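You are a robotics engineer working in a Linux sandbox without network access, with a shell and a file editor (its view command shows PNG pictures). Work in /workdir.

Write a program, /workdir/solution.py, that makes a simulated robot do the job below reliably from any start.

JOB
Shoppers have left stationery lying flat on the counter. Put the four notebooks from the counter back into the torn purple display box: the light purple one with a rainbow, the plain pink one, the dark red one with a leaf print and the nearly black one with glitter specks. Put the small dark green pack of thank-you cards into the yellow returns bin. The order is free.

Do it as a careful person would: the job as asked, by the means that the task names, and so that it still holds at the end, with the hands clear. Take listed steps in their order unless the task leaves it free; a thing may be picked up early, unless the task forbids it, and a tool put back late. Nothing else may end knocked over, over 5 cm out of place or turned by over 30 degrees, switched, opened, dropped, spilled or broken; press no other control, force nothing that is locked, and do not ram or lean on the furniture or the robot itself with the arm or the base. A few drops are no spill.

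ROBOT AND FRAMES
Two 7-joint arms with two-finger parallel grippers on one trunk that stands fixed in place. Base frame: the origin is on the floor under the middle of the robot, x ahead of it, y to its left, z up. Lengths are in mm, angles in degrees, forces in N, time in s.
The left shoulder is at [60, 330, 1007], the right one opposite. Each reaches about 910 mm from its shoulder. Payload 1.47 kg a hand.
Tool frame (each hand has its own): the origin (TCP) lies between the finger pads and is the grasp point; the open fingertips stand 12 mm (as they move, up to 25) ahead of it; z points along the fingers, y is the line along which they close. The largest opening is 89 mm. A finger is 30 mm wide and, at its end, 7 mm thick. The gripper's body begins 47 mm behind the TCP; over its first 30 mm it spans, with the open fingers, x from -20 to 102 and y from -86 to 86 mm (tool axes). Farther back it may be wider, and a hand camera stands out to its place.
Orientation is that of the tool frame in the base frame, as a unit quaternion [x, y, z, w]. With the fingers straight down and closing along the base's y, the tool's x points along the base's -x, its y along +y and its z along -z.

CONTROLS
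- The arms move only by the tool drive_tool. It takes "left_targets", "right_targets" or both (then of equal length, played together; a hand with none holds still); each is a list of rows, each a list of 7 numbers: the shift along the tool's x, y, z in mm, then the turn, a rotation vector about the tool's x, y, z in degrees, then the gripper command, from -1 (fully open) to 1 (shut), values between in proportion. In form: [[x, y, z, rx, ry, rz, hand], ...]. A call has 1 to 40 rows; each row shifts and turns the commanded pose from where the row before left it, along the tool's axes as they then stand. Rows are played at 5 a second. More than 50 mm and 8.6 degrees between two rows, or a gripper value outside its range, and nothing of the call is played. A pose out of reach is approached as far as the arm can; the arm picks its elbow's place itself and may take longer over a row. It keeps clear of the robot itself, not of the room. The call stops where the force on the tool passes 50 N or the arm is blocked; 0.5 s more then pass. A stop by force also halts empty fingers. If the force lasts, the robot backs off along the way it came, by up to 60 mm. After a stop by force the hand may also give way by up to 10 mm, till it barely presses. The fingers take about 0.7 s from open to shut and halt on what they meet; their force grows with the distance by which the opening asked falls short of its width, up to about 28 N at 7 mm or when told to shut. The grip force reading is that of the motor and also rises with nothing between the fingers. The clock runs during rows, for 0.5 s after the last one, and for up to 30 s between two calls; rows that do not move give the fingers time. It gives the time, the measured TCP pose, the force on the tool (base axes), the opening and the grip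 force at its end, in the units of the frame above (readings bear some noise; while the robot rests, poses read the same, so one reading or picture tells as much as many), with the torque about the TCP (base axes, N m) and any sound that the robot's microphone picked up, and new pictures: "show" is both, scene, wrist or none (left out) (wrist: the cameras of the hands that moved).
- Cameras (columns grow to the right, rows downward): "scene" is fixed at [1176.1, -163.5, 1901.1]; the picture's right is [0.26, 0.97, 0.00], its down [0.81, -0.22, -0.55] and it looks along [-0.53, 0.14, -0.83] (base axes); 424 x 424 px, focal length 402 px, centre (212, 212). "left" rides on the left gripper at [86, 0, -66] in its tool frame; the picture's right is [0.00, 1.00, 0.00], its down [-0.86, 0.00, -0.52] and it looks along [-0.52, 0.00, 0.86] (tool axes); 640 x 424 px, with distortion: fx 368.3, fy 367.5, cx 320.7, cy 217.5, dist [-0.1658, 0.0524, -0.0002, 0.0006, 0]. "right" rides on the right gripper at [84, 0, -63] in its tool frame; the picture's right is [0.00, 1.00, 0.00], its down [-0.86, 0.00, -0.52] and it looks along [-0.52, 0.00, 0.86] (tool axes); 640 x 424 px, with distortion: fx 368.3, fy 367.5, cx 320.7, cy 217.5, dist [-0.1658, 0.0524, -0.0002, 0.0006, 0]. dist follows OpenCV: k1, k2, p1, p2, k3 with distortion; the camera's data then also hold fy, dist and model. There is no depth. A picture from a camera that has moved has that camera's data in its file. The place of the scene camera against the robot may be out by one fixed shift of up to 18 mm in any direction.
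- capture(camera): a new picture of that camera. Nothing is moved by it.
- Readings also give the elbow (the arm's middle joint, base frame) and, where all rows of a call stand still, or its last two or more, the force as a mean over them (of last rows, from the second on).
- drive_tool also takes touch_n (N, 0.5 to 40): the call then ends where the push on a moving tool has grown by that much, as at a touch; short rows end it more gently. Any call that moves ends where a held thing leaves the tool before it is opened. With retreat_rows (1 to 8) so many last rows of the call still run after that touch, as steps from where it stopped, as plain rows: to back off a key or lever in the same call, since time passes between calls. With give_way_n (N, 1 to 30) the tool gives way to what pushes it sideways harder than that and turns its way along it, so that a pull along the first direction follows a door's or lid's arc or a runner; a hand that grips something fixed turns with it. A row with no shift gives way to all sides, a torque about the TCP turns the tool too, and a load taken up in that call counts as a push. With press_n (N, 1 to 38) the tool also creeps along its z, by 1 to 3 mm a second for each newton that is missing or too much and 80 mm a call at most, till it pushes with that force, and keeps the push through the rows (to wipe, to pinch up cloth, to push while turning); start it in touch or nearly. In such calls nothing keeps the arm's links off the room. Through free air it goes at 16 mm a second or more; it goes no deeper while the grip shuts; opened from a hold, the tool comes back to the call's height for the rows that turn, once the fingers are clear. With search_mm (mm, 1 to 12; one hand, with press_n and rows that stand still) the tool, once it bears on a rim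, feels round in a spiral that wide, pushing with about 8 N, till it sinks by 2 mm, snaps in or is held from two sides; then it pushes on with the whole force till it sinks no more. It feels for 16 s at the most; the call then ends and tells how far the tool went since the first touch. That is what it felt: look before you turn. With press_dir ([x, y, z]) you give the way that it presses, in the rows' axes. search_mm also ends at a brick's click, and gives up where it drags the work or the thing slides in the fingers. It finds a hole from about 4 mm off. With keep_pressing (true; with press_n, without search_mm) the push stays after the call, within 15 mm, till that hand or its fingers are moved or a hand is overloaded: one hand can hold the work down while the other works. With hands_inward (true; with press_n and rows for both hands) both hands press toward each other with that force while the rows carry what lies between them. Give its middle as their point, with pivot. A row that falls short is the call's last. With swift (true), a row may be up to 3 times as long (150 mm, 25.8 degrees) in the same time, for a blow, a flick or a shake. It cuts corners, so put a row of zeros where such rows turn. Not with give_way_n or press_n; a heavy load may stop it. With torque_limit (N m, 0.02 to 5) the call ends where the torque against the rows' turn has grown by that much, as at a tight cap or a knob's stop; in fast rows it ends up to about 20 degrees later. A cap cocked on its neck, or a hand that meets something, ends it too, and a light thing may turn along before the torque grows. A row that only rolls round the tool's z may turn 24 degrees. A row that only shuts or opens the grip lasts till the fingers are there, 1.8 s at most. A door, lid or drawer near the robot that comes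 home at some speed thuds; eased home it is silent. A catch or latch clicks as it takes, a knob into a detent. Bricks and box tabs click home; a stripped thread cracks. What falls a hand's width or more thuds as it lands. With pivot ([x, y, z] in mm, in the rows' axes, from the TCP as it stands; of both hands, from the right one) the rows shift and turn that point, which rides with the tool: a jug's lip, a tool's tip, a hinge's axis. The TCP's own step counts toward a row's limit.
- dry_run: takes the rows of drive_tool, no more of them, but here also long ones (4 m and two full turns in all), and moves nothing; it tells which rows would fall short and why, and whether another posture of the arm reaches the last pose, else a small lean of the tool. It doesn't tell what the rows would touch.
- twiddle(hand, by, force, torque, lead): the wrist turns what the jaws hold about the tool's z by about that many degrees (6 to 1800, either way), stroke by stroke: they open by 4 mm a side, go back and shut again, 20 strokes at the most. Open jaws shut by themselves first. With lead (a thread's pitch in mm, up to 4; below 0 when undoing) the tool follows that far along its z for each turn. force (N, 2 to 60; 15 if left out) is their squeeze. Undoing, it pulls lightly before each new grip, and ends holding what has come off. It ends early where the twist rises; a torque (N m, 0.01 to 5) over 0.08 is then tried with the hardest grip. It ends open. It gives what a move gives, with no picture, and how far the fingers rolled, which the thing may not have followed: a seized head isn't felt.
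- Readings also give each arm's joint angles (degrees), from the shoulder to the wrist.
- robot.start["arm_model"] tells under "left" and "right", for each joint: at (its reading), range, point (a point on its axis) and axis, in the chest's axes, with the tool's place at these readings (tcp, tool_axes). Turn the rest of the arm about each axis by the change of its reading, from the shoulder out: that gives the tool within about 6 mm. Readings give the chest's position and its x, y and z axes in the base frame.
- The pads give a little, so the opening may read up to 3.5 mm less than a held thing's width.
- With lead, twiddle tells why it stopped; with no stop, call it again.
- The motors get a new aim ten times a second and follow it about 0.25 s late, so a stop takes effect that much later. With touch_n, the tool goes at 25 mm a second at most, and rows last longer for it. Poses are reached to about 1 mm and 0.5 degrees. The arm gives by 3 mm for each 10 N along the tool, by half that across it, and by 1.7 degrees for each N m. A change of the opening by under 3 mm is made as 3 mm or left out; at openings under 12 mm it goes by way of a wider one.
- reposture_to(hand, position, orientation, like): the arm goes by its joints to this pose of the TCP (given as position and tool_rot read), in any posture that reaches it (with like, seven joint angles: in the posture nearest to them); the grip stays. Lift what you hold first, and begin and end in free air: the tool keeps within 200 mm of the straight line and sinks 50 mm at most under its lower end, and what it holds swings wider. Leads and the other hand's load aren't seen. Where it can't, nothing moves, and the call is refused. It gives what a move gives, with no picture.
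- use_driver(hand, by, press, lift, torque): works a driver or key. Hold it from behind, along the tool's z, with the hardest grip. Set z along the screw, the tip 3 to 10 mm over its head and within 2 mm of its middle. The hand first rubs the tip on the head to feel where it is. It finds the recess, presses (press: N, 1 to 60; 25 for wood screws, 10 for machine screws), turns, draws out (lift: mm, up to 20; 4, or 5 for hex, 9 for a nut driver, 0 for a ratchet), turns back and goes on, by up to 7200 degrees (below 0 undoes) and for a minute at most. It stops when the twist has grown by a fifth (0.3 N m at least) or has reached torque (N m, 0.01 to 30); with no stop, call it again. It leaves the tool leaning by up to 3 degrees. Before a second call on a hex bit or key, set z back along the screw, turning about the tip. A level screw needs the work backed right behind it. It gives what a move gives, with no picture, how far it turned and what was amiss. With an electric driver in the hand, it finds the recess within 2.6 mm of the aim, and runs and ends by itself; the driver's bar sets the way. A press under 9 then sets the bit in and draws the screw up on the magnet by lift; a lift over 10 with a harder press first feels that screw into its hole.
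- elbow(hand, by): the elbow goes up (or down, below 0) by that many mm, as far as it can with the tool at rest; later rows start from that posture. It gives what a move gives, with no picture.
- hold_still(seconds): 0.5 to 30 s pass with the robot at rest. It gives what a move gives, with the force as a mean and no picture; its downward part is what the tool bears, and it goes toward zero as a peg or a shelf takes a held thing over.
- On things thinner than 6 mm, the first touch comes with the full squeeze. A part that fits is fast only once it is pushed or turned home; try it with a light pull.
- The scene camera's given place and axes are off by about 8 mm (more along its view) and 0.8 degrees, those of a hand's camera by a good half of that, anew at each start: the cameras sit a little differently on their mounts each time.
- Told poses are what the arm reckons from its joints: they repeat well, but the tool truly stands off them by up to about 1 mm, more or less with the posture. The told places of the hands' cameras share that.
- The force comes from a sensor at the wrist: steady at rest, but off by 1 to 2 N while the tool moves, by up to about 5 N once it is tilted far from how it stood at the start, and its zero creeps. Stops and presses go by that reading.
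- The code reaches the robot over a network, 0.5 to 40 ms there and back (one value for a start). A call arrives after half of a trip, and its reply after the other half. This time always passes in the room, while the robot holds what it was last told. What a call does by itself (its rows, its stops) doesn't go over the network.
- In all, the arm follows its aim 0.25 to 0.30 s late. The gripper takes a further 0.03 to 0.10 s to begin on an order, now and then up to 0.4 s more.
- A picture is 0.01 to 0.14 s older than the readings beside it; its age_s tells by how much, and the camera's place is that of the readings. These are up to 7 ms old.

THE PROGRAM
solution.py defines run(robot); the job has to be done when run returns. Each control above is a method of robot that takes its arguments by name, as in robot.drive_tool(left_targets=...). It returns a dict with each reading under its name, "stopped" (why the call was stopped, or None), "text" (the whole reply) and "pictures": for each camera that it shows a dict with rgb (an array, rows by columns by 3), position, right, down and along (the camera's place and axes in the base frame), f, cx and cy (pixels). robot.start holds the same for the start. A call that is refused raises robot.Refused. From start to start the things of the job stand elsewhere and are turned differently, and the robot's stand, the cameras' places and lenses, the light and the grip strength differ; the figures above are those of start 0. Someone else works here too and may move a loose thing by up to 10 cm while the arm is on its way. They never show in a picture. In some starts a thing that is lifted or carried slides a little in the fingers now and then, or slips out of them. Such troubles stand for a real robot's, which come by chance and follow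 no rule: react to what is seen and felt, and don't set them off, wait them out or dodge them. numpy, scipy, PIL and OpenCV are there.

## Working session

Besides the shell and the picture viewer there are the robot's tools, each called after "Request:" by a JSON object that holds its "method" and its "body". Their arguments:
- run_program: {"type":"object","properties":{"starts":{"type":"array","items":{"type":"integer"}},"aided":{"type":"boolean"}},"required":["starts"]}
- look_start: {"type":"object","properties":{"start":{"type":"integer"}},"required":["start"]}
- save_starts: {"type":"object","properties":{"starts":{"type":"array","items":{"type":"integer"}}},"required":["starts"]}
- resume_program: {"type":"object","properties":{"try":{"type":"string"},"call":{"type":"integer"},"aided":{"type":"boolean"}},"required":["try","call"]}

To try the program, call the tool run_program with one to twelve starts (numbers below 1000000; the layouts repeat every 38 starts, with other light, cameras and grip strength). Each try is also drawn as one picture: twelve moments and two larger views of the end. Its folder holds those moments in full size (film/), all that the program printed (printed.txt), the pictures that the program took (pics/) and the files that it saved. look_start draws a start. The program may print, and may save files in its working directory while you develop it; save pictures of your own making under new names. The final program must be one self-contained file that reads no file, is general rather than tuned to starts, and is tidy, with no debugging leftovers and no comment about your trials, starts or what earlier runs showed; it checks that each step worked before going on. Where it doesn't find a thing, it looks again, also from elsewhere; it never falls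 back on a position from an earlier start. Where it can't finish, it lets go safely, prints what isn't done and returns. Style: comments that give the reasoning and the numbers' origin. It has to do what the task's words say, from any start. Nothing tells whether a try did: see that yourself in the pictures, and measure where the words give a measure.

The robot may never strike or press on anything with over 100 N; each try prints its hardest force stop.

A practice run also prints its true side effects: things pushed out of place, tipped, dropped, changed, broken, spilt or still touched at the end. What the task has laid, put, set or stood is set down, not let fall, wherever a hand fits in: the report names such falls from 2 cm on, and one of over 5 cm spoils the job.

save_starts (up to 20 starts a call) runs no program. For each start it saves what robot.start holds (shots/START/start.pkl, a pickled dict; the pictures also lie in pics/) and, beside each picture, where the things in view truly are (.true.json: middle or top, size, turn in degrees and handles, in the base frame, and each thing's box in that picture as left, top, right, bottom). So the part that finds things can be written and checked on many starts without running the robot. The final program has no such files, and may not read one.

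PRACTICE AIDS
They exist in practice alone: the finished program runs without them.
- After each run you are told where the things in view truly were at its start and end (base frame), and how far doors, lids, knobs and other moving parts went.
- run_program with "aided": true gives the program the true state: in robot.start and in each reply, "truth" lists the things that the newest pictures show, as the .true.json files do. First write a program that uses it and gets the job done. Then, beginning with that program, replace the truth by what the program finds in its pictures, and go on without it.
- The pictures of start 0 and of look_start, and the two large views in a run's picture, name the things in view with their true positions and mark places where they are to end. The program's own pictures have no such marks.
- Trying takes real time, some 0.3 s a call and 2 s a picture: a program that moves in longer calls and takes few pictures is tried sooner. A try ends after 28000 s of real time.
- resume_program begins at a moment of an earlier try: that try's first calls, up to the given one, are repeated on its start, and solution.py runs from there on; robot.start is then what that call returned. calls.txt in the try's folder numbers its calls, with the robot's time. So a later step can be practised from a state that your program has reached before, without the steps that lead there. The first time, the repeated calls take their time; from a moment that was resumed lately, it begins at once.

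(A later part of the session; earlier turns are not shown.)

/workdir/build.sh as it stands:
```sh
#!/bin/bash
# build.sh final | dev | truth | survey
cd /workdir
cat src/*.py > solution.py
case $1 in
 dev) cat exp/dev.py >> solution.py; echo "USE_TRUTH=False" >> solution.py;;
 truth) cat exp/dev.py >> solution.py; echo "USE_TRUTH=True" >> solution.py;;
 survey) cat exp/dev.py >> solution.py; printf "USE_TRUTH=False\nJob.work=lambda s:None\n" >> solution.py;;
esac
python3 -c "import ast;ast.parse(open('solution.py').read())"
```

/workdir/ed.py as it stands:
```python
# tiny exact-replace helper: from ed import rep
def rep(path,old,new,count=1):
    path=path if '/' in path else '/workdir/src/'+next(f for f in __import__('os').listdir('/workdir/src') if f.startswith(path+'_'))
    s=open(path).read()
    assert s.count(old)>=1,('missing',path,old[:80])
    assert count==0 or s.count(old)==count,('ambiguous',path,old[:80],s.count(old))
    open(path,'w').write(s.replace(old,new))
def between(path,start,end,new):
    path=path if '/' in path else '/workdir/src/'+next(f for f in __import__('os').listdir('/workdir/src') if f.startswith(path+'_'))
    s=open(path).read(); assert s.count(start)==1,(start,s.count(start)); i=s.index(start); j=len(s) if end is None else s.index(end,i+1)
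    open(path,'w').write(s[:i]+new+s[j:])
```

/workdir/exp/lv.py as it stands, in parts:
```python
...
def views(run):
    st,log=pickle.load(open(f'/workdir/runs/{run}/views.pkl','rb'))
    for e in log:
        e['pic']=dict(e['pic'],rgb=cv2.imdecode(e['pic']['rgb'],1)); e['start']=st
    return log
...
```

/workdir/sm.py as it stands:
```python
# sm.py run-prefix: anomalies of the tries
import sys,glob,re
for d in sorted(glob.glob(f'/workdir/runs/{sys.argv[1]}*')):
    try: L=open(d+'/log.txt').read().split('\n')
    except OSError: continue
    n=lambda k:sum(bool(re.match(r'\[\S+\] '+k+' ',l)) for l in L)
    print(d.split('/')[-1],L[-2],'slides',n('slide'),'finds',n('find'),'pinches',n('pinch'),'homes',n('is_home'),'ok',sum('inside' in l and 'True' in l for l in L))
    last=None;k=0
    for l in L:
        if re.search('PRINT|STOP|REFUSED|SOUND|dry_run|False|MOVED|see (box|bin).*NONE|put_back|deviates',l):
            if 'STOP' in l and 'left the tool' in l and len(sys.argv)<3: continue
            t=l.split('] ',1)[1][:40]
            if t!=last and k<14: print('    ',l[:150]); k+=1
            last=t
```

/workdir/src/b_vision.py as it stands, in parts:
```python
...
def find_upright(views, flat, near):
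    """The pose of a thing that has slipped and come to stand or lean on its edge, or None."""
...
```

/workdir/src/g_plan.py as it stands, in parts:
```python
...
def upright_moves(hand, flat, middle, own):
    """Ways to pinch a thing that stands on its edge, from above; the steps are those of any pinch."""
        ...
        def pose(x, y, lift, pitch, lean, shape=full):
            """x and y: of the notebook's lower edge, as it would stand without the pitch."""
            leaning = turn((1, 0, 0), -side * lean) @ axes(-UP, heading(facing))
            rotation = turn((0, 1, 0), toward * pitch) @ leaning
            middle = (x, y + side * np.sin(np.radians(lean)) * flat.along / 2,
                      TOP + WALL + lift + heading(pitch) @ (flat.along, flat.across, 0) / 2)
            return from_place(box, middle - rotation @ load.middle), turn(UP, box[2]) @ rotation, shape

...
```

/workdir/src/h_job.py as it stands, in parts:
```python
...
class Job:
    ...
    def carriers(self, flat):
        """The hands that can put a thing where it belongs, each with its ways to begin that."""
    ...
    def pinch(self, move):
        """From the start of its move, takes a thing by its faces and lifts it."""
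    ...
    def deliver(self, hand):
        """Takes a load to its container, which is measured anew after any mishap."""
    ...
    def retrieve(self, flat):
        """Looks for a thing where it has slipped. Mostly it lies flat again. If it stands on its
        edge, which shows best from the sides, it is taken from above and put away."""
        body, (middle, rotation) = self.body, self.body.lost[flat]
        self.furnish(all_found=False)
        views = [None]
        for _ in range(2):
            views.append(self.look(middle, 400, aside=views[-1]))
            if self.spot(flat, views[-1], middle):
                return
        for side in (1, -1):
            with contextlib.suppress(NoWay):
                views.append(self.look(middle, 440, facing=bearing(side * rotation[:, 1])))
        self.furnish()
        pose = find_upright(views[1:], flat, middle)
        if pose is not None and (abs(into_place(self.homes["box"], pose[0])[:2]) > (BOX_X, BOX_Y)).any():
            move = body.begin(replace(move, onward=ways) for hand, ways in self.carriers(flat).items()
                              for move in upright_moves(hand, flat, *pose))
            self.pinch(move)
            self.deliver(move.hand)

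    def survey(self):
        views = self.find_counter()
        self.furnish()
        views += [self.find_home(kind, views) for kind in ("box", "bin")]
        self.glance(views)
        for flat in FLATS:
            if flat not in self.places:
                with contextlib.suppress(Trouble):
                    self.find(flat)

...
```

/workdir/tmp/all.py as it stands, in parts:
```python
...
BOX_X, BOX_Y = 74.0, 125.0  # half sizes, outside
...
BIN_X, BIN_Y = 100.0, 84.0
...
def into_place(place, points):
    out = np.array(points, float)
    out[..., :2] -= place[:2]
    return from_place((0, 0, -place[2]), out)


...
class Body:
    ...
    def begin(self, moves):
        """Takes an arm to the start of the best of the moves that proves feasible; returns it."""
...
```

Request:
{"method": "run_program", "body": {"starts": [144,134,135,136,137,138,139,141,150,151,114,117]}}

```text
start 144: the program ran to its end; ended at 444 s after 260 calls; force stops 0; side effects: none; picture: runs/030_start144/film.png
truly, at the start (base frame, mm): rainbow notebook middle [285.0, -227.0, 863.0], turned -77.0 degrees; torn display box top [511.0, -190.0, 863.0], turned -90.0 degrees; plain notebook middle [253.0, -40.0, 863.0], turned -41.0 degrees; leaf notebook middle [250.0, -417.0, 863.0], turned 81.0 degrees; glitter notebook middle [228.0, -554.0, 863.0], turned -88.0 degrees; small thank-you card pack middle [271.0, -731.0, 865.0], turned -179.0 degrees; returns bin middle [644.0, -454.0, 902.0], turned 88.0 degrees; sealed pencil tin middle [627.0, 121.0, 1185.0], turned -96.0 degrees; torn box flap middle [405.0, -198.0, 870.0], turned to -0.0 degrees (shut 88.0, open 0.0); torn display box middle [510.0, -190.0, 944.0], turned -90.0 degrees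; pencil tin tray middle [637.0, 208.0, 1225.0], turned -90.0 degrees; memo pad middle [610.0, 125.0, 926.0], turned -90.0 degrees
truly, at the end (base frame, mm): rainbow notebook middle [510.0, -109.0, 935.0], turned 5.0 degrees; torn display box top [511.0, -190.0, 863.0], turned -90.0 degrees; plain notebook middle [513.0, -276.0, 936.0], turned 1.0 degrees; leaf notebook middle [507.0, -98.0, 936.0], turned -175.0 degrees; glitter notebook middle [519.0, -289.0, 937.0], turned 2.0 degrees; small thank-you card pack middle [688.0, -454.0, 868.0], turned 88.0 degrees; returns bin middle [644.0, -454.0, 902.0], turned 88.0 degrees
truly, parts that move: torn box flap turns from 88 (shut) to 0 (open) degrees: -0 at the start, -0 to -0 on the way, -0 at the end; top stock chest drawer slides from 0 (shut) to 615 (open) mm: 0 at the start, 0 to 0 on the way, 0 at the end; price checker switch turns from -12 (shut) to 12 (open) degrees: 12 at the start, 12 to 12 on the way, 12 at the end; void key slides from 0 (shut) to 3 (open) mm: -0 at the start, -0 to -0 on the way, -0 at the end; clear key slides from 0 (shut) to 3 (open) mm: -0 at the start, -0 to -0 on the way, -0 at the end; left counter cupboard door turns from 0 (shut) to 108 (open) degrees: 0 at the start, 0 to 0 on the way, 0 at the end; second stock chest drawer slides from 0 (shut) to 615 (open) mm: 0 at the start, 0 to 0 on the way, 0 at the end; right counter cupboard door turns from 0 (shut) to 108 (open) degrees: 0 at the start, 0 to 0 on the way, 0 at the end

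start 134: the program ran to its end; ended at 496 s after 280 calls; force stops 0; side effects: none; picture: runs/030_start134/film.png
truly, at the start (base frame, mm): rainbow notebook middle [310.0, 170.0, 863.0], turned -90.0 degrees; torn display box top [561.0, 260.0, 863.0], turned -90.0 degrees; plain notebook middle [276.0, 364.0, 863.0], turned 19.0 degrees; leaf notebook middle [308.0, 30.0, 863.0], turned -91.0 degrees; glitter notebook middle [301.0, -149.0, 863.0], turned -58.0 degrees; small thank-you card pack middle [443.0, -451.0, 865.0], turned 5.0 degrees; returns bin middle [510.0, -3.0, 902.0], turned -83.0 degrees; price checker switch middle [506.0, -162.0, 899.0], turned to 12.0 degrees (shut -12.0, open 12.0)
truly, at the end (base frame, mm): rainbow notebook middle [557.0, 355.0, 937.0], turned -177.0 degrees; torn display box top [561.0, 260.0, 863.0], turned -90.0 degrees; plain notebook middle [564.0, 160.0, 937.0], turned 2.0 degrees; leaf notebook middle [568.0, 175.0, 936.0], turned -178.0 degrees; glitter notebook middle [560.0, 344.0, 936.0], turned -177.0 degrees; small thank-you card pack middle [552.0, 1.0, 868.0], turned -83.0 degrees; returns bin middle [510.0, -3.0, 902.0], turned -83.0 degrees
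truly, parts that move: price checker switch turns from -12 (shut) to 12 (open) degrees: 12 at the start, 12 to 12 on the way, 12 at the end; torn box flap turns from 88 (shut) to 0 (open) degrees: -0 at the start, -0 to -0 on the way, -0 at the end; void key slides from 0 (shut) to 3 (open) mm: -0 at the start, -0 to -0 on the way, -0 at the end; clear key slides from 0 (shut) to 3 (open) mm: -0 at the start, -0 to -0 on the way, -0 at the end; top stock chest drawer slides from 0 (shut) to 615 (open) mm: 0 at the start, 0 to 0 on the way, 0 at the end; second stock chest drawer slides from 0 (shut) to 615 (open) mm: 0 at the start, 0 to 0 on the way, 0 at the end; print key slides from 0 (shut) to 3 (open) mm: -0 at the start, -0 to -0 on the way, -0 at the end; label printer lid turns from 0 (shut) to 110 (open) degrees: -0 at the start, -0 to -0 on the way, -0 at the end

start 135: the program ran to its end; ended at 515 s after 297 calls; force stops 0; side effects: none; picture: runs/030_start135/film.png
truly, at the start (base frame, mm): rainbow notebook middle [260.0, -280.0, 863.0], turned -90.0 degrees; torn display box top [511.0, -190.0, 863.0], turned -90.0 degrees; plain notebook middle [292.0, -84.0, 863.0], turned 13.0 degrees; leaf notebook middle [238.0, -436.0, 863.0], turned 64.0 degrees; glitter notebook middle [270.0, -590.0, 863.0], turned -90.0 degrees; small thank-you card pack middle [270.0, -830.0, 865.0], turned -83.0 degrees; returns bin middle [490.0, -440.0, 902.0], turned -90.0 degrees; torn box flap middle [405.0, -198.0, 870.0], turned to -0.0 degrees (shut 88.0, open 0.0); torn display box middle [510.0, -190.0, 944.0], turned -90.0 degrees; pencil tin tray middle [637.0, 208.0, 1225.0], turned -90.0 degrees
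truly, at the end (base frame, mm): rainbow notebook middle [515.0, -108.0, 936.0], turned 4.0 degrees; plain notebook middle [511.0, -276.0, 936.0], turned 2.0 degrees; leaf notebook middle [499.0, -96.0, 937.0], turned -176.0 degrees; glitter notebook middle [513.0, -289.0, 937.0], turned 2.0 degrees; small thank-you card pack middle [490.0, -414.0, 868.0], turned 0.0 degrees; returns bin middle [490.0, -440.0, 902.0], turned -90.0 degrees
truly, parts that move: torn box flap turns from 88 (shut) to 0 (open) degrees: -0 at the start, -0 to -0 on the way, -0 at the end; price checker switch turns from -12 (shut) to 12 (open) degrees: 12 at the start, 12 to 12 on the way, 12 at the end; void key slides from 0 (shut) to 3 (open) mm: -0 at the start, -0 to -0 on the way, -0 at the end; clear key slides from 0 (shut) to 3 (open) mm: -0 at the start, -0 to -0 on the way, -0 at the end; left counter cupboard door turns from 0 (shut) to 108 (open) degrees: 0 at the start, 0 to 0 on the way, 0 at the end; top stock chest drawer slides from 0 (shut) to 615 (open) mm: 0 at the start, 0 to 0 on the way, 0 at the end; second stock chest drawer slides from 0 (shut) to 615 (open) mm: 0 at the start, 0 to 0 on the way, 0 at the end; right counter cupboard door turns from 0 (shut) to 108 (open) degrees: 0 at the start, 0 to 0 on the way, 0 at the end
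rainbow notebook: the rainbow notebook is not in the right hand

start 136: the program ran to its end; ended at 517 s after 311 calls; force stops 0; side effects: none; picture: runs/030_start136/film.png
truly, at the start (base frame, mm): rainbow notebook middle [398.0, 39.0, 863.0], turned 124.0 degrees; torn display box top [531.0, 263.0, 863.0], turned -45.0 degrees; plain notebook middle [286.0, 182.0, 863.0], turned -125.0 degrees; leaf notebook middle [501.0, -114.0, 863.0], turned 40.0 degrees; glitter notebook middle [637.0, -207.0, 863.0], turned 134.0 degrees; small thank-you card pack middle [835.0, -327.0, 865.0], turned -43.0 degrees; returns bin middle [702.0, 52.0, 902.0], turned -50.0 degrees; torn box flap middle [462.0, 181.0, 870.0], turned to -0.0 degrees (shut 88.0, open 0.0)
truly, at the end (base frame, mm): rainbow notebook middle [595.0, 200.0, 937.0], turned 47.0 degrees; torn display box top [531.0, 262.0, 863.0], turned -45.0 degrees; plain notebook middle [587.0, 210.0, 935.0], turned -133.0 degrees; leaf notebook middle [607.0, 196.0, 937.0], turned 47.0 degrees; glitter notebook middle [464.0, 327.0, 937.0], turned 48.0 degrees; small thank-you card pack middle [737.0, 78.0, 868.0], turned -50.0 degrees; returns bin middle [703.0, 52.0, 902.0], turned -50.0 degrees; sealed note card case middle [424.0, 721.0, 1600.0], turned -44.0 degrees
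truly, parts that move: torn box flap turns from 88 (shut) to 0 (open) degrees: -0 at the start, -0 to -0 on the way, -0 at the end; price checker switch turns from -12 (shut) to 12 (open) degrees: 12 at the start, 12 to 12 on the way, 12 at the end; void key slides from 0 (shut) to 3 (open) mm: -0 at the start, -0 to -0 on the way, -0 at the end; clear key slides from 0 (shut) to 3 (open) mm: -0 at the start, -0 to -0 on the way, -0 at the end; top stock chest drawer slides from 0 (shut) to 615 (open) mm: 0 at the start, 0 to 0 on the way, 0 at the end; left counter cupboard door turns from 0 (shut) to 108 (open) degrees: 0 at the start, 0 to 0 on the way, 0 at the end; second stock chest drawer slides from 0 (shut) to 615 (open) mm: 0 at the start, 0 to 0 on the way, 0 at the end; right counter cupboard door turns from 0 (shut) to 108 (open) degrees: 0 at the start, 0 to 0 on the way, 0 at the end
rainbow notebook: the rainbow notebook is not in the left hand
pink notebook: the pink notebook is not in the left hand

start 137: the program ran to its end; ended at 431 s after 262 calls; force stops 0; side effects: none; picture: runs/030_start137/film.png
truly, at the start (base frame, mm): rainbow notebook middle [446.0, -16.0, 863.0], turned 35.0 degrees; torn display box top [531.0, 192.0, 863.0], turned -45.0 degrees; plain notebook middle [250.0, 102.0, 863.0], turned 38.0 degrees; leaf notebook middle [537.0, -155.0, 863.0], turned -45.0 degrees; glitter notebook middle [618.0, -280.0, 863.0], turned 125.0 degrees; small thank-you card pack middle [797.0, -402.0, 865.0], turned 10.0 degrees; returns bin middle [693.0, 0.0, 902.0], turned -45.0 degrees; torn box flap middle [462.0, 111.0, 870.0], turned to -0.0 degrees (shut 88.0, open 0.0); torn display box middle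 [530.0, 191.0, 944.0], turned -45.0 degrees
truly, at the end (base frame, mm): rainbow notebook middle [596.0, 134.0, 936.0], turned 47.0 degrees; torn display box top [531.0, 192.0, 863.0], turned -45.0 degrees; plain notebook middle [470.0, 258.0, 936.0], turned 50.0 degrees; leaf notebook middle [607.0, 128.0, 937.0], turned -133.0 degrees; glitter notebook middle [588.0, 141.0, 935.0], turned 47.0 degrees; small thank-you card pack middle [725.0, 32.0, 868.0], turned -45.0 degrees; returns bin middle [694.0, 1.0, 902.0], turned -45.0 degrees
truly, parts that move: torn box flap turns from 88 (shut) to 0 (open) degrees: -0 at the start, -0 to -0 on the way, -0 at the end; price checker switch turns from -12 (shut) to 12 (open) degrees: 12 at the start, 12 to 12 on the way, 12 at the end; void key slides from 0 (shut) to 3 (open) mm: -0 at the start, -0 to -0 on the way, -0 at the end; clear key slides from 0 (shut) to 3 (open) mm: -0 at the start, -0 to -0 on the way, -0 at the end; top stock chest drawer slides from 0 (shut) to 615 (open) mm: 0 at the start, 0 to 0 on the way, 0 at the end; left counter cupboard door turns from 0 (shut) to 108 (open) degrees: 0 at the start, 0 to 0 on the way, 0 at the end; second stock chest drawer slides from 0 (shut) to 615 (open) mm: 0 at the start, 0 to 0 on the way, 0 at the end; print key slides from 0 (shut) to 3 (open) mm: -0 at the start, -0 to -0 on the way, -0 at the end

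start 138: the program ran to its end; ended at 459 s after 270 calls; force stops 0; side effects: none; picture: runs/030_start138/film.png
truly, at the start (base frame, mm): rainbow notebook middle [382.0, 190.0, 863.0], turned 87.0 degrees; torn display box top [611.0, 310.0, 863.0], turned -90.0 degrees; plain notebook middle [379.0, 436.0, 863.0], turned -168.0 degrees; leaf notebook middle [370.0, 60.0, 863.0], turned -90.0 degrees; glitter notebook middle [473.0, -89.0, 863.0], turned 2.0 degrees; small thank-you card pack middle [376.0, -502.0, 865.0], turned -5.0 degrees; returns bin middle [713.0, 57.0, 902.0], turned -96.0 degrees; price checker switch middle [556.0, -112.0, 899.0], turned to 12.0 degrees (shut -12.0, open 12.0); void key middle [556.0, -190.0, 898.0], slid to -0.0 (shut 0.0, open 3.0); clear key middle [556.0, -250.0, 898.0], slid to -0.0 (shut 0.0, open 3.0)
truly, at the end (base frame, mm): 
truly, parts that move: price checker switch turns from -12 (shut) to 12 (open) degrees: 12 at the start, 12 to 12 on the way, 12 at the end; void key slides from 0 (shut) to 3 (open) mm: -0 at the start, -0 to -0 on the way, -0 at the end; clear key slides from 0 (shut) to 3 (open) mm: -0 at the start, -0 to -0 on the way, -0 at the end; torn box flap turns from 88 (shut) to 0 (open) degrees: -0 at the start, -0 to -0 on the way, -0 at the end; top stock chest drawer slides from 0 (shut) to 615 (open) mm: 0 at the start, 0 to 0 on the way, 0 at the end; second stock chest drawer slides from 0 (shut) to 615 (open) mm: 0 at the start, 0 to 0 on the way, 0 at the end; print key slides from 0 (shut) to 3 (open) mm: -0 at the start, -0 to -0 on the way, -0 at the end; label printer lid turns from 0 (shut) to 110 (open) degrees: -0 at the start, -0 to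 -0 on the way, -0 at the end

start 139: the program ran to its end; ended at 479 s after 284 calls; force stops 0; side effects: none; picture: runs/030_start139/film.png
truly, at the start (base frame, mm): rainbow notebook middle [453.0, -14.0, 863.0], turned -45.0 degrees; torn display box top [566.0, 227.0, 863.0], turned -45.0 degrees; plain notebook middle [372.0, 92.0, 863.0], turned -47.0 degrees; leaf notebook middle [567.0, -130.0, 863.0], turned -109.0 degrees; glitter notebook middle [742.0, -197.0, 863.0], turned 142.0 degrees; small thank-you card pack middle [830.0, -359.0, 865.0], turned -23.0 degrees; returns bin middle [728.0, 35.0, 902.0], turned -45.0 degrees; torn box flap middle [497.0, 146.0, 870.0], turned to -0.0 degrees (shut 88.0, open 0.0); torn display box middle [566.0, 226.0, 944.0], turned -45.0 degrees
truly, at the end (base frame, mm): rainbow notebook middle [631.0, 166.0, 935.0], turned -133.0 degrees; torn display box top [568.0, 224.0, 863.0], turned -44.0 degrees; plain notebook middle [499.0, 287.0, 937.0], turned -129.0 degrees; leaf notebook middle [627.0, 150.0, 935.0], turned -133.0 degrees; glitter notebook middle [625.0, 177.0, 934.0], turned 47.0 degrees; small thank-you card pack middle [759.0, 69.0, 868.0], turned -45.0 degrees; returns bin middle [729.0, 37.0, 902.0], turned -45.0 degrees
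truly, parts that move: torn box flap turns from 88 (shut) to 0 (open) degrees: -0 at the start, -0 to -0 on the way, -0 at the end; price checker switch turns from -12 (shut) to 12 (open) degrees: 12 at the start, 12 to 12 on the way, 12 at the end; void key slides from 0 (shut) to 3 (open) mm: -0 at the start, -0 to -0 on the way, -0 at the end; clear key slides from 0 (shut) to 3 (open) mm: -0 at the start, -0 to -0 on the way, -0 at the end; top stock chest drawer slides from 0 (shut) to 615 (open) mm: 0 at the start, 0 to 0 on the way, 0 at the end; left counter cupboard door turns from 0 (shut) to 108 (open) degrees: 0 at the start, 0 to 0 on the way, 0 at the end; second stock chest drawer slides from 0 (shut) to 615 (open) mm: 0 at the start, 0 to 0 on the way, 0 at the end; right counter cupboard door turns from 0 (shut) to 108 (open) degrees: 0 at the start, 0 to 0 on the way, 0 at the end
pink notebook: the pink notebook is not in the left hand

start 141: the program ran to its end; ended at 566 s after 328 calls; force stops 0; side effects: none; picture: runs/030_start141/film.png
truly, at the start (base frame, mm): rainbow notebook middle [360.0, 220.0, 863.0], turned -90.0 degrees; torn display box top [611.0, 310.0, 863.0], turned -90.0 degrees; plain notebook middle [401.0, 402.0, 863.0], turned -41.0 degrees; leaf notebook middle [350.0, 64.0, 863.0], turned 118.0 degrees; glitter notebook middle [370.0, -90.0, 863.0], turned -90.0 degrees; small thank-you card pack middle [385.0, -418.0, 865.0], turned -62.0 degrees; returns bin middle [569.0, 55.0, 902.0], turned -94.0 degrees; price checker switch middle [556.0, -113.0, 899.0], turned to 12.0 degrees (shut -12.0, open 12.0); void key middle [556.0, -190.0, 898.0], slid to -0.0 (shut 0.0, open 3.0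); clear key middle [556.0, -250.0, 898.0], slid to -0.0 (shut 0.0, open 3.0); torn box flap middle [505.0, 302.0, 870.0], turned to -0.0 degrees (shut 88.0, open 0.0)
truly, at the end (base frame, mm): rainbow notebook middle [604.0, 223.0, 936.0], turned 1.0 degrees; torn display box top [611.0, 310.0, 863.0], turned -90.0 degrees; plain notebook middle [606.0, 404.0, 937.0], turned 3.0 degrees; leaf notebook middle [608.0, 211.0, 937.0], turned -179.0 degrees; glitter notebook middle [600.0, 392.0, 936.0], turned -177.0 degrees; small thank-you card pack middle [605.0, 68.0, 868.0], turned -87.0 degrees; returns bin middle [570.0, 57.0, 902.0], turned -93.0 degrees
truly, parts that move: price checker switch turns from -12 (shut) to 12 (open) degrees: 12 at the start, 12 to 12 on the way, 12 at the end; void key slides from 0 (shut) to 3 (open) mm: -0 at the start, -0 to -0 on the way, -0 at the end; clear key slides from 0 (shut) to 3 (open) mm: -0 at the start, -0 to -0 on the way, -0 at the end; torn box flap turns from 88 (shut) to 0 (open) degrees: -0 at the start, -0 to -0 on the way, -0 at the end; top stock chest drawer slides from 0 (shut) to 615 (open) mm: 0 at the start, 0 to 0 on the way, 0 at the end; third stock chest drawer slides from 0 (shut) to 615 (open) mm: 0 at the start, 0 to 0 on the way, 0 at the end; second stock chest drawer slides from 0 (shut) to 615 (open) mm: 0 at the start, 0 to 0 on the way, 0 at the end
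rainbow notebook: the rainbow notebook is not in the left hand
rainbow notebook: the rainbow notebook is not in the left hand

start 150: the program ran to its end; ended at 487 s after 282 calls; force stops 0; side effects: none; picture: runs/030_start150/film.png
truly, at the start (base frame, mm): rainbow notebook middle [436.0, -30.0, 863.0], turned -108.0 degrees; torn display box top [566.0, 227.0, 863.0], turned -45.0 degrees; plain notebook middle [323.0, 145.0, 863.0], turned 10.0 degrees; leaf notebook middle [573.0, -120.0, 863.0], turned -45.0 degrees; glitter notebook middle [660.0, -246.0, 863.0], turned 158.0 degrees; small thank-you card pack middle [806.0, -303.0, 865.0], turned -132.0 degrees; returns bin middle [815.0, 92.0, 902.0], turned -131.0 degrees
truly, at the end (base frame, mm): rainbow notebook middle [638.0, 160.0, 937.0], turned -133.0 degrees; plain notebook middle [623.0, 177.0, 935.0], turned 47.0 degrees; leaf notebook middle [629.0, 167.0, 936.0], turned -133.0 degrees; glitter notebook middle [497.0, 291.0, 937.0], turned 48.0 degrees; small thank-you card pack middle [849.0, 66.0, 868.0], turned -131.0 degrees; returns bin middle [815.0, 92.0, 902.0], turned -131.0 degrees
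truly, parts that move: torn box flap turns from 88 (shut) to 0 (open) degrees: -0 at the start, -0 to -0 on the way, -0 at the end; price checker switch turns from -12 (shut) to 12 (open) degrees: 12 at the start, 12 to 12 on the way, 12 at the end; void key slides from 0 (shut) to 3 (open) mm: -0 at the start, -0 to -0 on the way, -0 at the end; clear key slides from 0 (shut) to 3 (open) mm: -0 at the start, -0 to -0 on the way, -0 at the end; top stock chest drawer slides from 0 (shut) to 615 (open) mm: 0 at the start, 0 to 0 on the way, 0 at the end; second stock chest drawer slides from 0 (shut) to 615 (open) mm: 0 at the start, 0 to 0 on the way, 0 at the end; left counter cupboard door turns from 0 (shut) to 108 (open) degrees: 0 at the start, 0 to 0 on the way, 0 at the end

start 151: the program ran to its end; ended at 469 s after 265 calls; force stops 0; side effects: none; picture: runs/030_start151/film.png
truly, at the start (base frame, mm): rainbow notebook middle [370.0, 204.0, 863.0], turned -175.0 degrees; torn display box top [561.0, 260.0, 863.0], turned -90.0 degrees; plain notebook middle [341.0, 372.0, 863.0], turned 80.0 degrees; leaf notebook middle [320.0, 10.0, 863.0], turned -90.0 degrees; glitter notebook middle [373.0, -141.0, 863.0], turned -172.0 degrees; small thank-you card pack middle [415.0, -433.0, 865.0], turned -161.0 degrees; returns bin middle [659.0, 15.0, 902.0], turned -88.0 degrees; torn box flap middle [455.0, 252.0, 870.0], turned to -0.0 degrees (shut 88.0, open 0.0); torn display box middle [560.0, 260.0, 944.0], turned -90.0 degrees; price checker switch middle [506.0, -163.0, 899.0], turned to 12.0 degrees (shut -12.0, open 12.0); void key middle [506.0, -240.0, 898.0], slid to -0.0 (shut 0.0, open 3.0)
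truly, at the end (base frame, mm): rainbow notebook middle [550.0, 163.0, 937.0], turned -178.0 degrees; torn display box top [561.0, 260.0, 863.0], turned -90.0 degrees; plain notebook middle [555.0, 354.0, 937.0], turned 4.0 degrees; leaf notebook middle [567.0, 173.0, 936.0], turned -179.0 degrees; glitter notebook middle [554.0, 343.0, 936.0], turned -176.0 degrees; small thank-you card pack middle [691.0, 15.0, 868.0], turned -88.0 degrees; returns bin middle [656.0, 15.0, 902.0], turned -89.0 degrees
truly, parts that move: torn box flap turns from 88 (shut) to 0 (open) degrees: -0 at the start, -0 to -0 on the way, -0 at the end; price checker switch turns from -12 (shut) to 12 (open) degrees: 12 at the start, 12 to 12 on the way, 12 at the end; void key slides from 0 (shut) to 3 (open) mm: -0 at the start, -0 to -0 on the way, -0 at the end; second stock chest drawer slides from 0 (shut) to 615 (open) mm: 0 at the start, 0 to 0 on the way, 0 at the end; top stock chest drawer slides from 0 (shut) to 615 (open) mm: 0 at the start, 0 to 0 on the way, 0 at the end; third stock chest drawer slides from 0 (shut) to 615 (open) mm: 0 at the start, 0 to 0 on the way, 0 at the end; clear key slides from 0 (shut) to 3 (open) mm: -0 at the start, -0 to -0 on the way, -0 at the end; label printer lid turns from 0 (shut) to 110 (open) degrees: -0 at the start, -0 to -0 on the way, -0 at the end

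start 114: the program ran to its end; ended at 426 s after 243 calls; force stops 0; side effects: none; picture: runs/030_start114/film.png
truly, at the start (base frame, mm): rainbow notebook middle [469.0, 19.0, 863.0], turned 139.0 degrees; torn display box top [601.0, 263.0, 863.0], turned -45.0 degrees; plain notebook middle [305.0, 195.0, 863.0], turned -38.0 degrees; leaf notebook middle [608.0, -85.0, 863.0], turned -45.0 degrees; glitter notebook middle [733.0, -184.0, 863.0], turned 36.0 degrees; small thank-you card pack middle [839.0, -391.0, 865.0], turned 132.0 degrees; returns bin middle [764.0, 71.0, 902.0], turned -45.0 degrees
truly, at the end (base frame, mm): rainbow notebook middle [665.0, 203.0, 936.0], turned 47.0 degrees; torn display box top [602.0, 262.0, 863.0], turned -45.0 degrees; plain notebook middle [674.0, 196.0, 937.0], turned 47.0 degrees; leaf notebook middle [656.0, 212.0, 934.0], turned -133.0 degrees; glitter notebook middle [539.0, 330.0, 937.0], turned -131.0 degrees; small thank-you card pack middle [791.0, 105.0, 868.0], turned 135.0 degrees; returns bin middle [764.0, 71.0, 902.0], turned -45.0 degrees
truly, parts that move: torn box flap turns from 88 (shut) to 0 (open) degrees: -0 at the start, -0 to -0 on the way, -0 at the end; top stock chest drawer slides from 0 (shut) to 615 (open) mm: 0 at the start, 0 to 0 on the way, 0 at the end; price checker switch turns from -12 (shut) to 12 (open) degrees: 12 at the start, 12 to 12 on the way, 12 at the end; void key slides from 0 (shut) to 3 (open) mm: -0 at the start, -0 to -0 on the way, -0 at the end; clear key slides from 0 (shut) to 3 (open) mm: -0 at the start, -0 to -0 on the way, -0 at the end; second stock chest drawer slides from 0 (shut) to 615 (open) mm: 0 at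 the start, 0 to 0 on the way, 0 at the end; right counter cupboard door turns from 0 (shut) to 108 (open) degrees: 0 at the start, 0 to 0 on the way, 0 at the end; left counter cupboard door turns from 0 (shut) to 108 (open) degrees: 0 at the start, 0 to 0 on the way, 0 at the end

start 117: the program ran to its end; ended at 568 s after 342 calls; force stops 0; side effects: none; picture: runs/030_start117/film.png
truly, at the start (base frame, mm): rainbow notebook middle [310.0, 195.0, 863.0], turned 1.0 degrees; torn display box top [561.0, 260.0, 863.0], turned -90.0 degrees; plain notebook middle [285.0, 416.0, 863.0], turned 26.0 degrees; leaf notebook middle [320.0, 10.0, 863.0], turned -90.0 degrees; glitter notebook middle [320.0, -140.0, 863.0], turned -90.0 degrees; small thank-you card pack middle [391.0, -533.0, 865.0], turned -89.0 degrees; returns bin middle [666.0, 8.0, 902.0], turned -99.0 degrees; price checker switch middle [506.0, -163.0, 899.0], turned to 12.0 degrees (shut -12.0, open 12.0); void key middle [506.0, -240.0, 898.0], slid to -0.0 (shut 0.0, open 3.0); torn box flap middle [455.0, 252.0, 870.0], turned to -0.0 degrees (shut 88.0, open 0.0); clear key middle [506.0, -300.0, 898.0], slid to -0.0 (shut 0.0, open 3.0); torn display box middle [560.0, 260.0, 944.0], turned -90.0 degrees
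truly, at the end (base frame, mm): rainbow notebook middle [568.0, 162.0, 937.0], turned 2.0 degrees; torn display box top [561.0, 261.0, 863.0], turned -90.0 degrees; plain notebook middle [555.0, 353.0, 937.0], turned 3.0 degrees; leaf notebook middle [566.0, 172.0, 936.0], turned -178.0 degrees; glitter notebook middle [563.0, 341.0, 935.0], turned -177.0 degrees; small thank-you card pack middle [704.0, -11.0, 868.0], turned -101.0 degrees; returns bin middle [666.0, 8.0, 902.0], turned -99.0 degrees; price checker switch middle [506.0, -163.0, 899.0], turned to 12.0 degrees (shut -12.0, open 12.0); void key middle [506.0, -240.0, 898.0], slid to -0.0 (shut 0.0, open 3.0); torn display box middle [560.0, 260.0, 944.0], turned -90.0 degrees; clear key middle [506.0, -300.0, 898.0], slid to -0.0 (shut 0.0, open 3.0); torn box flap middle [455.0, 252.0, 870.0], turned to -0.0 degrees (shut 88.0, open 0.0); mint lip balm middle [914.0, -110.0, 1307.0], turned -90.0 degrees
truly, parts that move: price checker switch turns from -12 (shut) to 12 (open) degrees: 12 at the start, 12 to 12 on the way, 12 at the end; void key slides from 0 (shut) to 3 (open) mm: -0 at the start, -0 to -0 on the way, -0 at the end; torn box flap turns from 88 (shut) to 0 (open) degrees: -0 at the start, -0 to -0 on the way, -0 at the end; clear key slides from 0 (shut) to 3 (open) mm: -0 at the start, -0 to -0 on the way, -0 at the end; top stock chest drawer slides from 0 (shut) to 615 (open) mm: 0 at the start, 0 to 0 on the way, 0 at the end; second stock chest drawer slides from 0 (shut) to 615 (open) mm: 0 at the start, 0 to 0 on the way, 0 at the end; print key slides from 0 (shut) to 3 (open) mm: -0 at the start, -0 to -0 on the way, -0 at the end; label printer lid turns from 0 (shut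) to 110 (open) degrees: -0 at the start, -0 to -0 on the way, -0 at the end
card pack: the card pack is not in the right hand
card pack: no arm has a way to do this step
card pack: no arm has a way to do this step
card pack: no arm has a way to do this step
card pack: no arm has a way to do this step
card pack: no arm has a way to do this step
card pack: no arm has a way to do this step
card pack: no arm has a way to do this step
Not done: the card pack is not in the bin.
```

```bash
cd /workdir; python3 sm.py 030 | cut -c1-140; tail -62 runs/030_start117/log.txt | cut -c1-170 | head -50
```

```text
030_start114 [426|795] end slides 7 finds 0 pinches 5 homes 5 ok 5
     [302|584]   hop deviates left [ 58.8  -1.3 -10.8 105.6 -22.7  74.  -71.2] [-15.4   0.3  15.1  -0.2   0.5   0.1  -0.3] 1.4s
030_start117 [568|976] end slides 11 finds 0 pinches 5 homes 4 ok 4
     [214|425]   lies_at leaf notebook 28 False
     [375|706] PRINT card pack: the card pack is not in the right hand
     [397|747]   PRINT UPRIGHT card pack [47, 48, 49] near [700.5  -1.2 967.8] [690.  -10.2 894.4] [-0.7  0.1 -0.7]
     [397|749] PRINT card pack: no arm has a way to do this step
     [429|810]   lies_at glitter notebook 51 False
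     [508|904]   PRINT UPRIGHT card pack [62, 63, 64] near [700.5  -1.2 967.8] [682.5 -13.2 903.5] [-0.5  0.1 -0.8]
     [508|906] PRINT card pack: no arm has a way to do this step
     [519|917]   PRINT UPRIGHT card pack [65, 66, 67] near [700.5  -1.2 967.8] [691.5 -13.2 894.4] [-0.7  0.2 -0.7]
     [519|919] PRINT card pack: no arm has a way to do this step
     [530|932]   PRINT UPRIGHT card pack [68, 69, 70] near [700.5  -1.2 967.8] [682.5 -13.2 902.7] [-0.6  0.1 -0.8]
     [530|934] PRINT card pack: no arm has a way to do this step
     [540|946]   PRINT UPRIGHT card pack [71, 72, 73] near [700.5  -1.2 967.8] [688.5  -8.7 898.4] [-0.7  0.1 -0.7]
     [540|947] PRINT card pack: no arm has a way to do this step
     [552|959]   PRINT UPRIGHT card pack [74, 75, 76] near [700.5  -1.2 967.8] [691.5 -13.2 894.4] [-0.7  0.2 -0.7]
030_start134 [496|936] end slides 11 finds 0 pinches 5 homes 5 ok 5
     [315|714]   lies_at glitter notebook 38 False
     [317|716]   MOVED glitter notebook [39] [ 37.3 -81. ] 3
030_start135 [515|964] end slides 11 finds 1 pinches 6 homes 5 ok 5
     [258|584]   SOUND heard: thud
     [260|584] PRINT rainbow notebook: the rainbow notebook is not in the right hand
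030_start136 [517|908] end slides 10 finds 0 pinches 7 homes 5 ok 5
     [166|372] PRINT rainbow notebook: the rainbow notebook is not in the left hand
     [194|450]   PRINT UPRIGHT rainbow notebook [24, 25, 26, 27] near [ 371.1   98.2 1007.9] [377.1 107.2 936. ] [ 0.  0. -1.]
     [457|843] PRINT pink notebook: the pink notebook is not in the left hand
     [477|865]   PRINT UPRIGHT pink notebook [57, 58, 59, 60] near [395.  110.6 989. ] [384.5 103.1 936. ] [-0.  0. -1.]
030_start137 [431|816] end slides 10 finds 0 pinches 5 homes 5 ok 5
030_start138 [459|851] end slides 11 finds 0 pinches 5 homes 5 ok 5
     [47|164]   MOVED pink notebook [11] [-29.2 -85.3] 1
     [385|759]   lies_at card pack 50 False
030_start139 [479|861] end slides 9 finds 0 pinches 6 homes 5 ok 5
     [410|785]   hop deviates left [122.5  -1.1 -67.9 107.5 -20.6  81.2 -74. ] [-16.9   0.7  16.5  -0.1   0.6  -0.   -0.5] 1.5s
     [416|791] PRINT pink notebook: the pink notebook is not in the left hand
     [438|816]   PRINT UPRIGHT pink notebook [52, 53, 54, 55] near [ 426.6   74.  1001.1] [441.6  89.  936. ] [ 0.  0. -1.]
030_start141 [566|1012] end slides 12 finds 2 pinches 7 homes 5 ok 5
     [188|391] PRINT rainbow notebook: the rainbow notebook is not in the left hand
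030_start144 [444|808] end slides 10 finds 0 pinches 5 homes 5 ok 5
     [44|135]   lies_at glitter notebook 11 False
030_start150 [487|904] end slides 11 finds 0 pinches 5 homes 5 ok 5
     [43|149]   lies_at rainbow notebook 11 False
     [45|151]   MOVED rainbow notebook [12] [20.5 21.2] -1
     [238|527]   lies_at glitter notebook 34 False
     [299|612]   hop deviates left [  95.4   69.1 -126.   102.6   52.3   86.8   10.2] [ 15.3 -20.3   7.3   2.4 -22.8 -14.7  14.2] 1.6s
030_start151 [469|894] end slides 10 finds 0 pinches 5 homes 5 ok 5
[492|885]   glide touch_n touched off [-0.5 -1.  20.1] F [-0.2, -0.2, 1.1] gap 6.6
[496|889] is_home glitter notebook call 271
[496|889] find_home box call 271
[499|891]   begin -> left cost 0 q [ 66.8  20.5 -53.3  72.  -14.6  98.8  94.6] 
[500|893]   see box [60] [564.  256.4   3. ]
[500|894]   inside glitter notebook 60 True
[500|894] retrieve card pack call 276
[503|896]   begin -> left cost 0 q [ 54.6  41.4 -40.4  41.8   4.2  80.9  45.3] 
[503|897]   see card pack [62] NONE 
[506|900]   begin -> left cost 60 q [ 68.6  23.  -35.   72.  -21.7  76.4 108.1] 
[506|901]   see card pack [63] NONE 
[508|902]   begin -> left cost -25 q [ 78.6  21.3 -35.8  73.7 -32.2  82.4 119. ] 
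[508|904]   PRINT UPRIGHT card pack [62, 63, 64] near [700.5  -1.2 967.8] [682.5 -13.2 903.5] [-0.5  0.1 -0.8]
[508|906] PRINT card pack: no arm has a way to do this step
[508|906] recover call 285
[513|908] retrieve card pack call 287
[515|910]   begin -> left cost 0 q [ 52.4  40.5 -34.5  41.6  -0.6  80.9  46.7] 
[515|911]   see card pack [65] NONE 
[517|913]   begin -> left cost 60 q [ 66.   22.2 -31.1  72.2 -23.5  76.6 109.4] 
[517|913]   see card pack [66] NONE 
[519|915]   begin -> left cost -25 q [ 75.5  20.6 -31.5  73.4 -33.5  83.1 119.6] 
[519|917]   PRINT UPRIGHT card pack [65, 66, 67] near [700.5  -1.2 967.8] [691.5 -13.2 894.4] [-0.7  0.2 -0.7]
[519|919] PRINT card pack: no arm has a way to do this step
[519|919] recover call 296
[524|922] retrieve card pack call 298
[526|924]   begin -> left cost 0 q [ 47.8  39.8 -23.7  39.9  -8.1  82.2  49. ] 
[526|925]   see card pack [68] NONE 
[528|927]   begin -> left cost 60 q [ 57.6  21.3 -19.4  71.1 -28.1  78.6 111.6] 
[528|927]   see card pack [69] NONE 
[530|929]   begin -> left cost -25 q [ 66.7  19.5 -19.2  72.6 -38.2  85.5 121.8] 
[530|932]   PRINT UPRIGHT card pack [68, 69, 70] near [700.5  -1.2 967.8] [682.5 -13.2 902.7] [-0.6  0.1 -0.8]
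[530|934] PRINT card pack: no arm has a way to do this step
[530|934] recover call 307
[534|937] retrieve card pack call 309
[537|939]   begin -> left cost 0 q [ 41.9  39.1  -9.3  39.  -18.7  83.5  52.2] 
[537|940]   see card pack [71] NONE 
[539|942]   begin -> left cost 60 q [ 51.2  20.3 -10.3  71.7 -32.1  79.3 113.6] 
[539|942]   see card pack [72] NONE 
[540|944]   begin -> left cost -25 q [ 55.3  18.7  -3.8  72.6 -43.4  87.5 124.4] 
[540|946]   PRINT UPRIGHT card pack [71, 72, 73] near [700.5  -1.2 967.8] [688.5  -8.7 898.4] [-0.7  0.1 -0.7]
[540|947] PRINT card pack: no arm has a way to do this step
[540|947] recover call 318
[545|950] retrieve card pack call 320
[547|952]   begin -> left cost 0 q [ 38.7  38.7  -1.8  39.3 -23.8  83.9  53.9] 
[547|953]   see card pack [74] NONE 
[549|954]   begin -> left cost 60 q [ 43.9  20.2  -0.4  71.1 -35.5  80.8 115.1] 
[549|955]   see card pack [75] NONE 
[552|957]   begin -> left cost -25 q [ 52.4  19.    0.   71.8 -44.3  88.6 124.6] 
[552|959]   PRINT UPRIGHT card pack [74, 75, 76] near [700.5  -1.2 967.8] [691.5 -13.2 894.4] [-0.7  0.2 -0.7]
[552|960] PRINT card pack: no arm has a way to do this step
```

View /workdir/runs/030_start138/film.png

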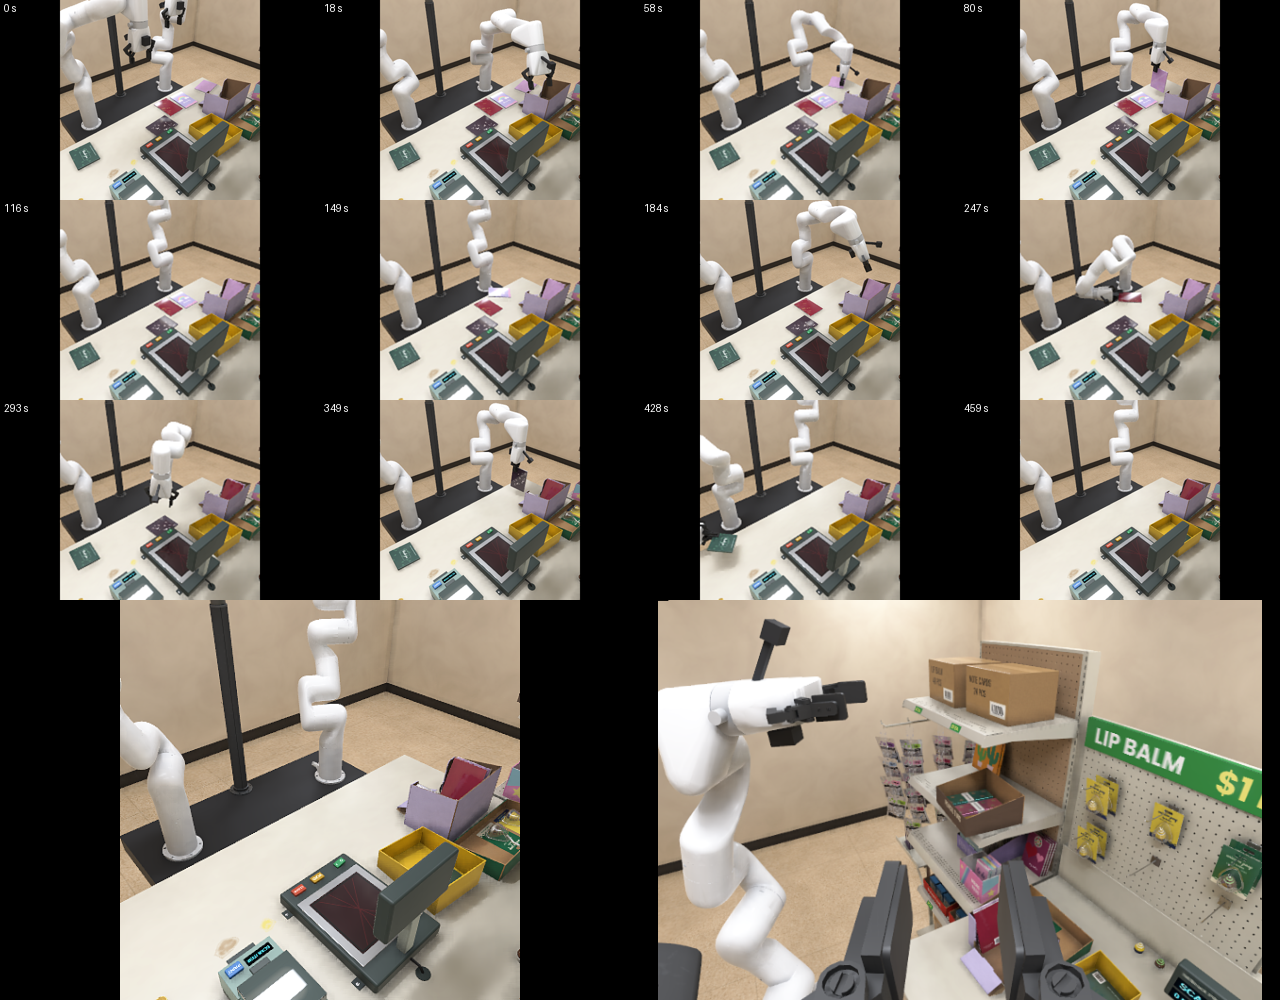

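```bash
cd /workdir; export OMP_NUM_THREADS=1; python3 - <<'E'
from ed import *
between('h','''        pose = find_upright(views[1:], flat, middle)
''','''    def survey(self):''','''        pose = find_upright(views[1:], flat, middle)
        half = (BOX_X, BOX_Y) if flat.home == "box" else (BIN_X, BIN_Y)
        if pose is None or (abs(into_place(self.homes[flat.home], pose[0])[:2]) < half).all():
            return  # it may have come down where it belongs
        with contextlib.suppress(NoWay):
            move = body.begin(replace(move, onward=ways) for hand, ways in self.carriers(flat).items()
                              for move in upright_moves(hand, flat, *pose))
            self.pinch(move)
            self.deliver(move.hand)

''')
E
cp -r src src_bak3; ./build.sh dev
```

```text
(no output)
```

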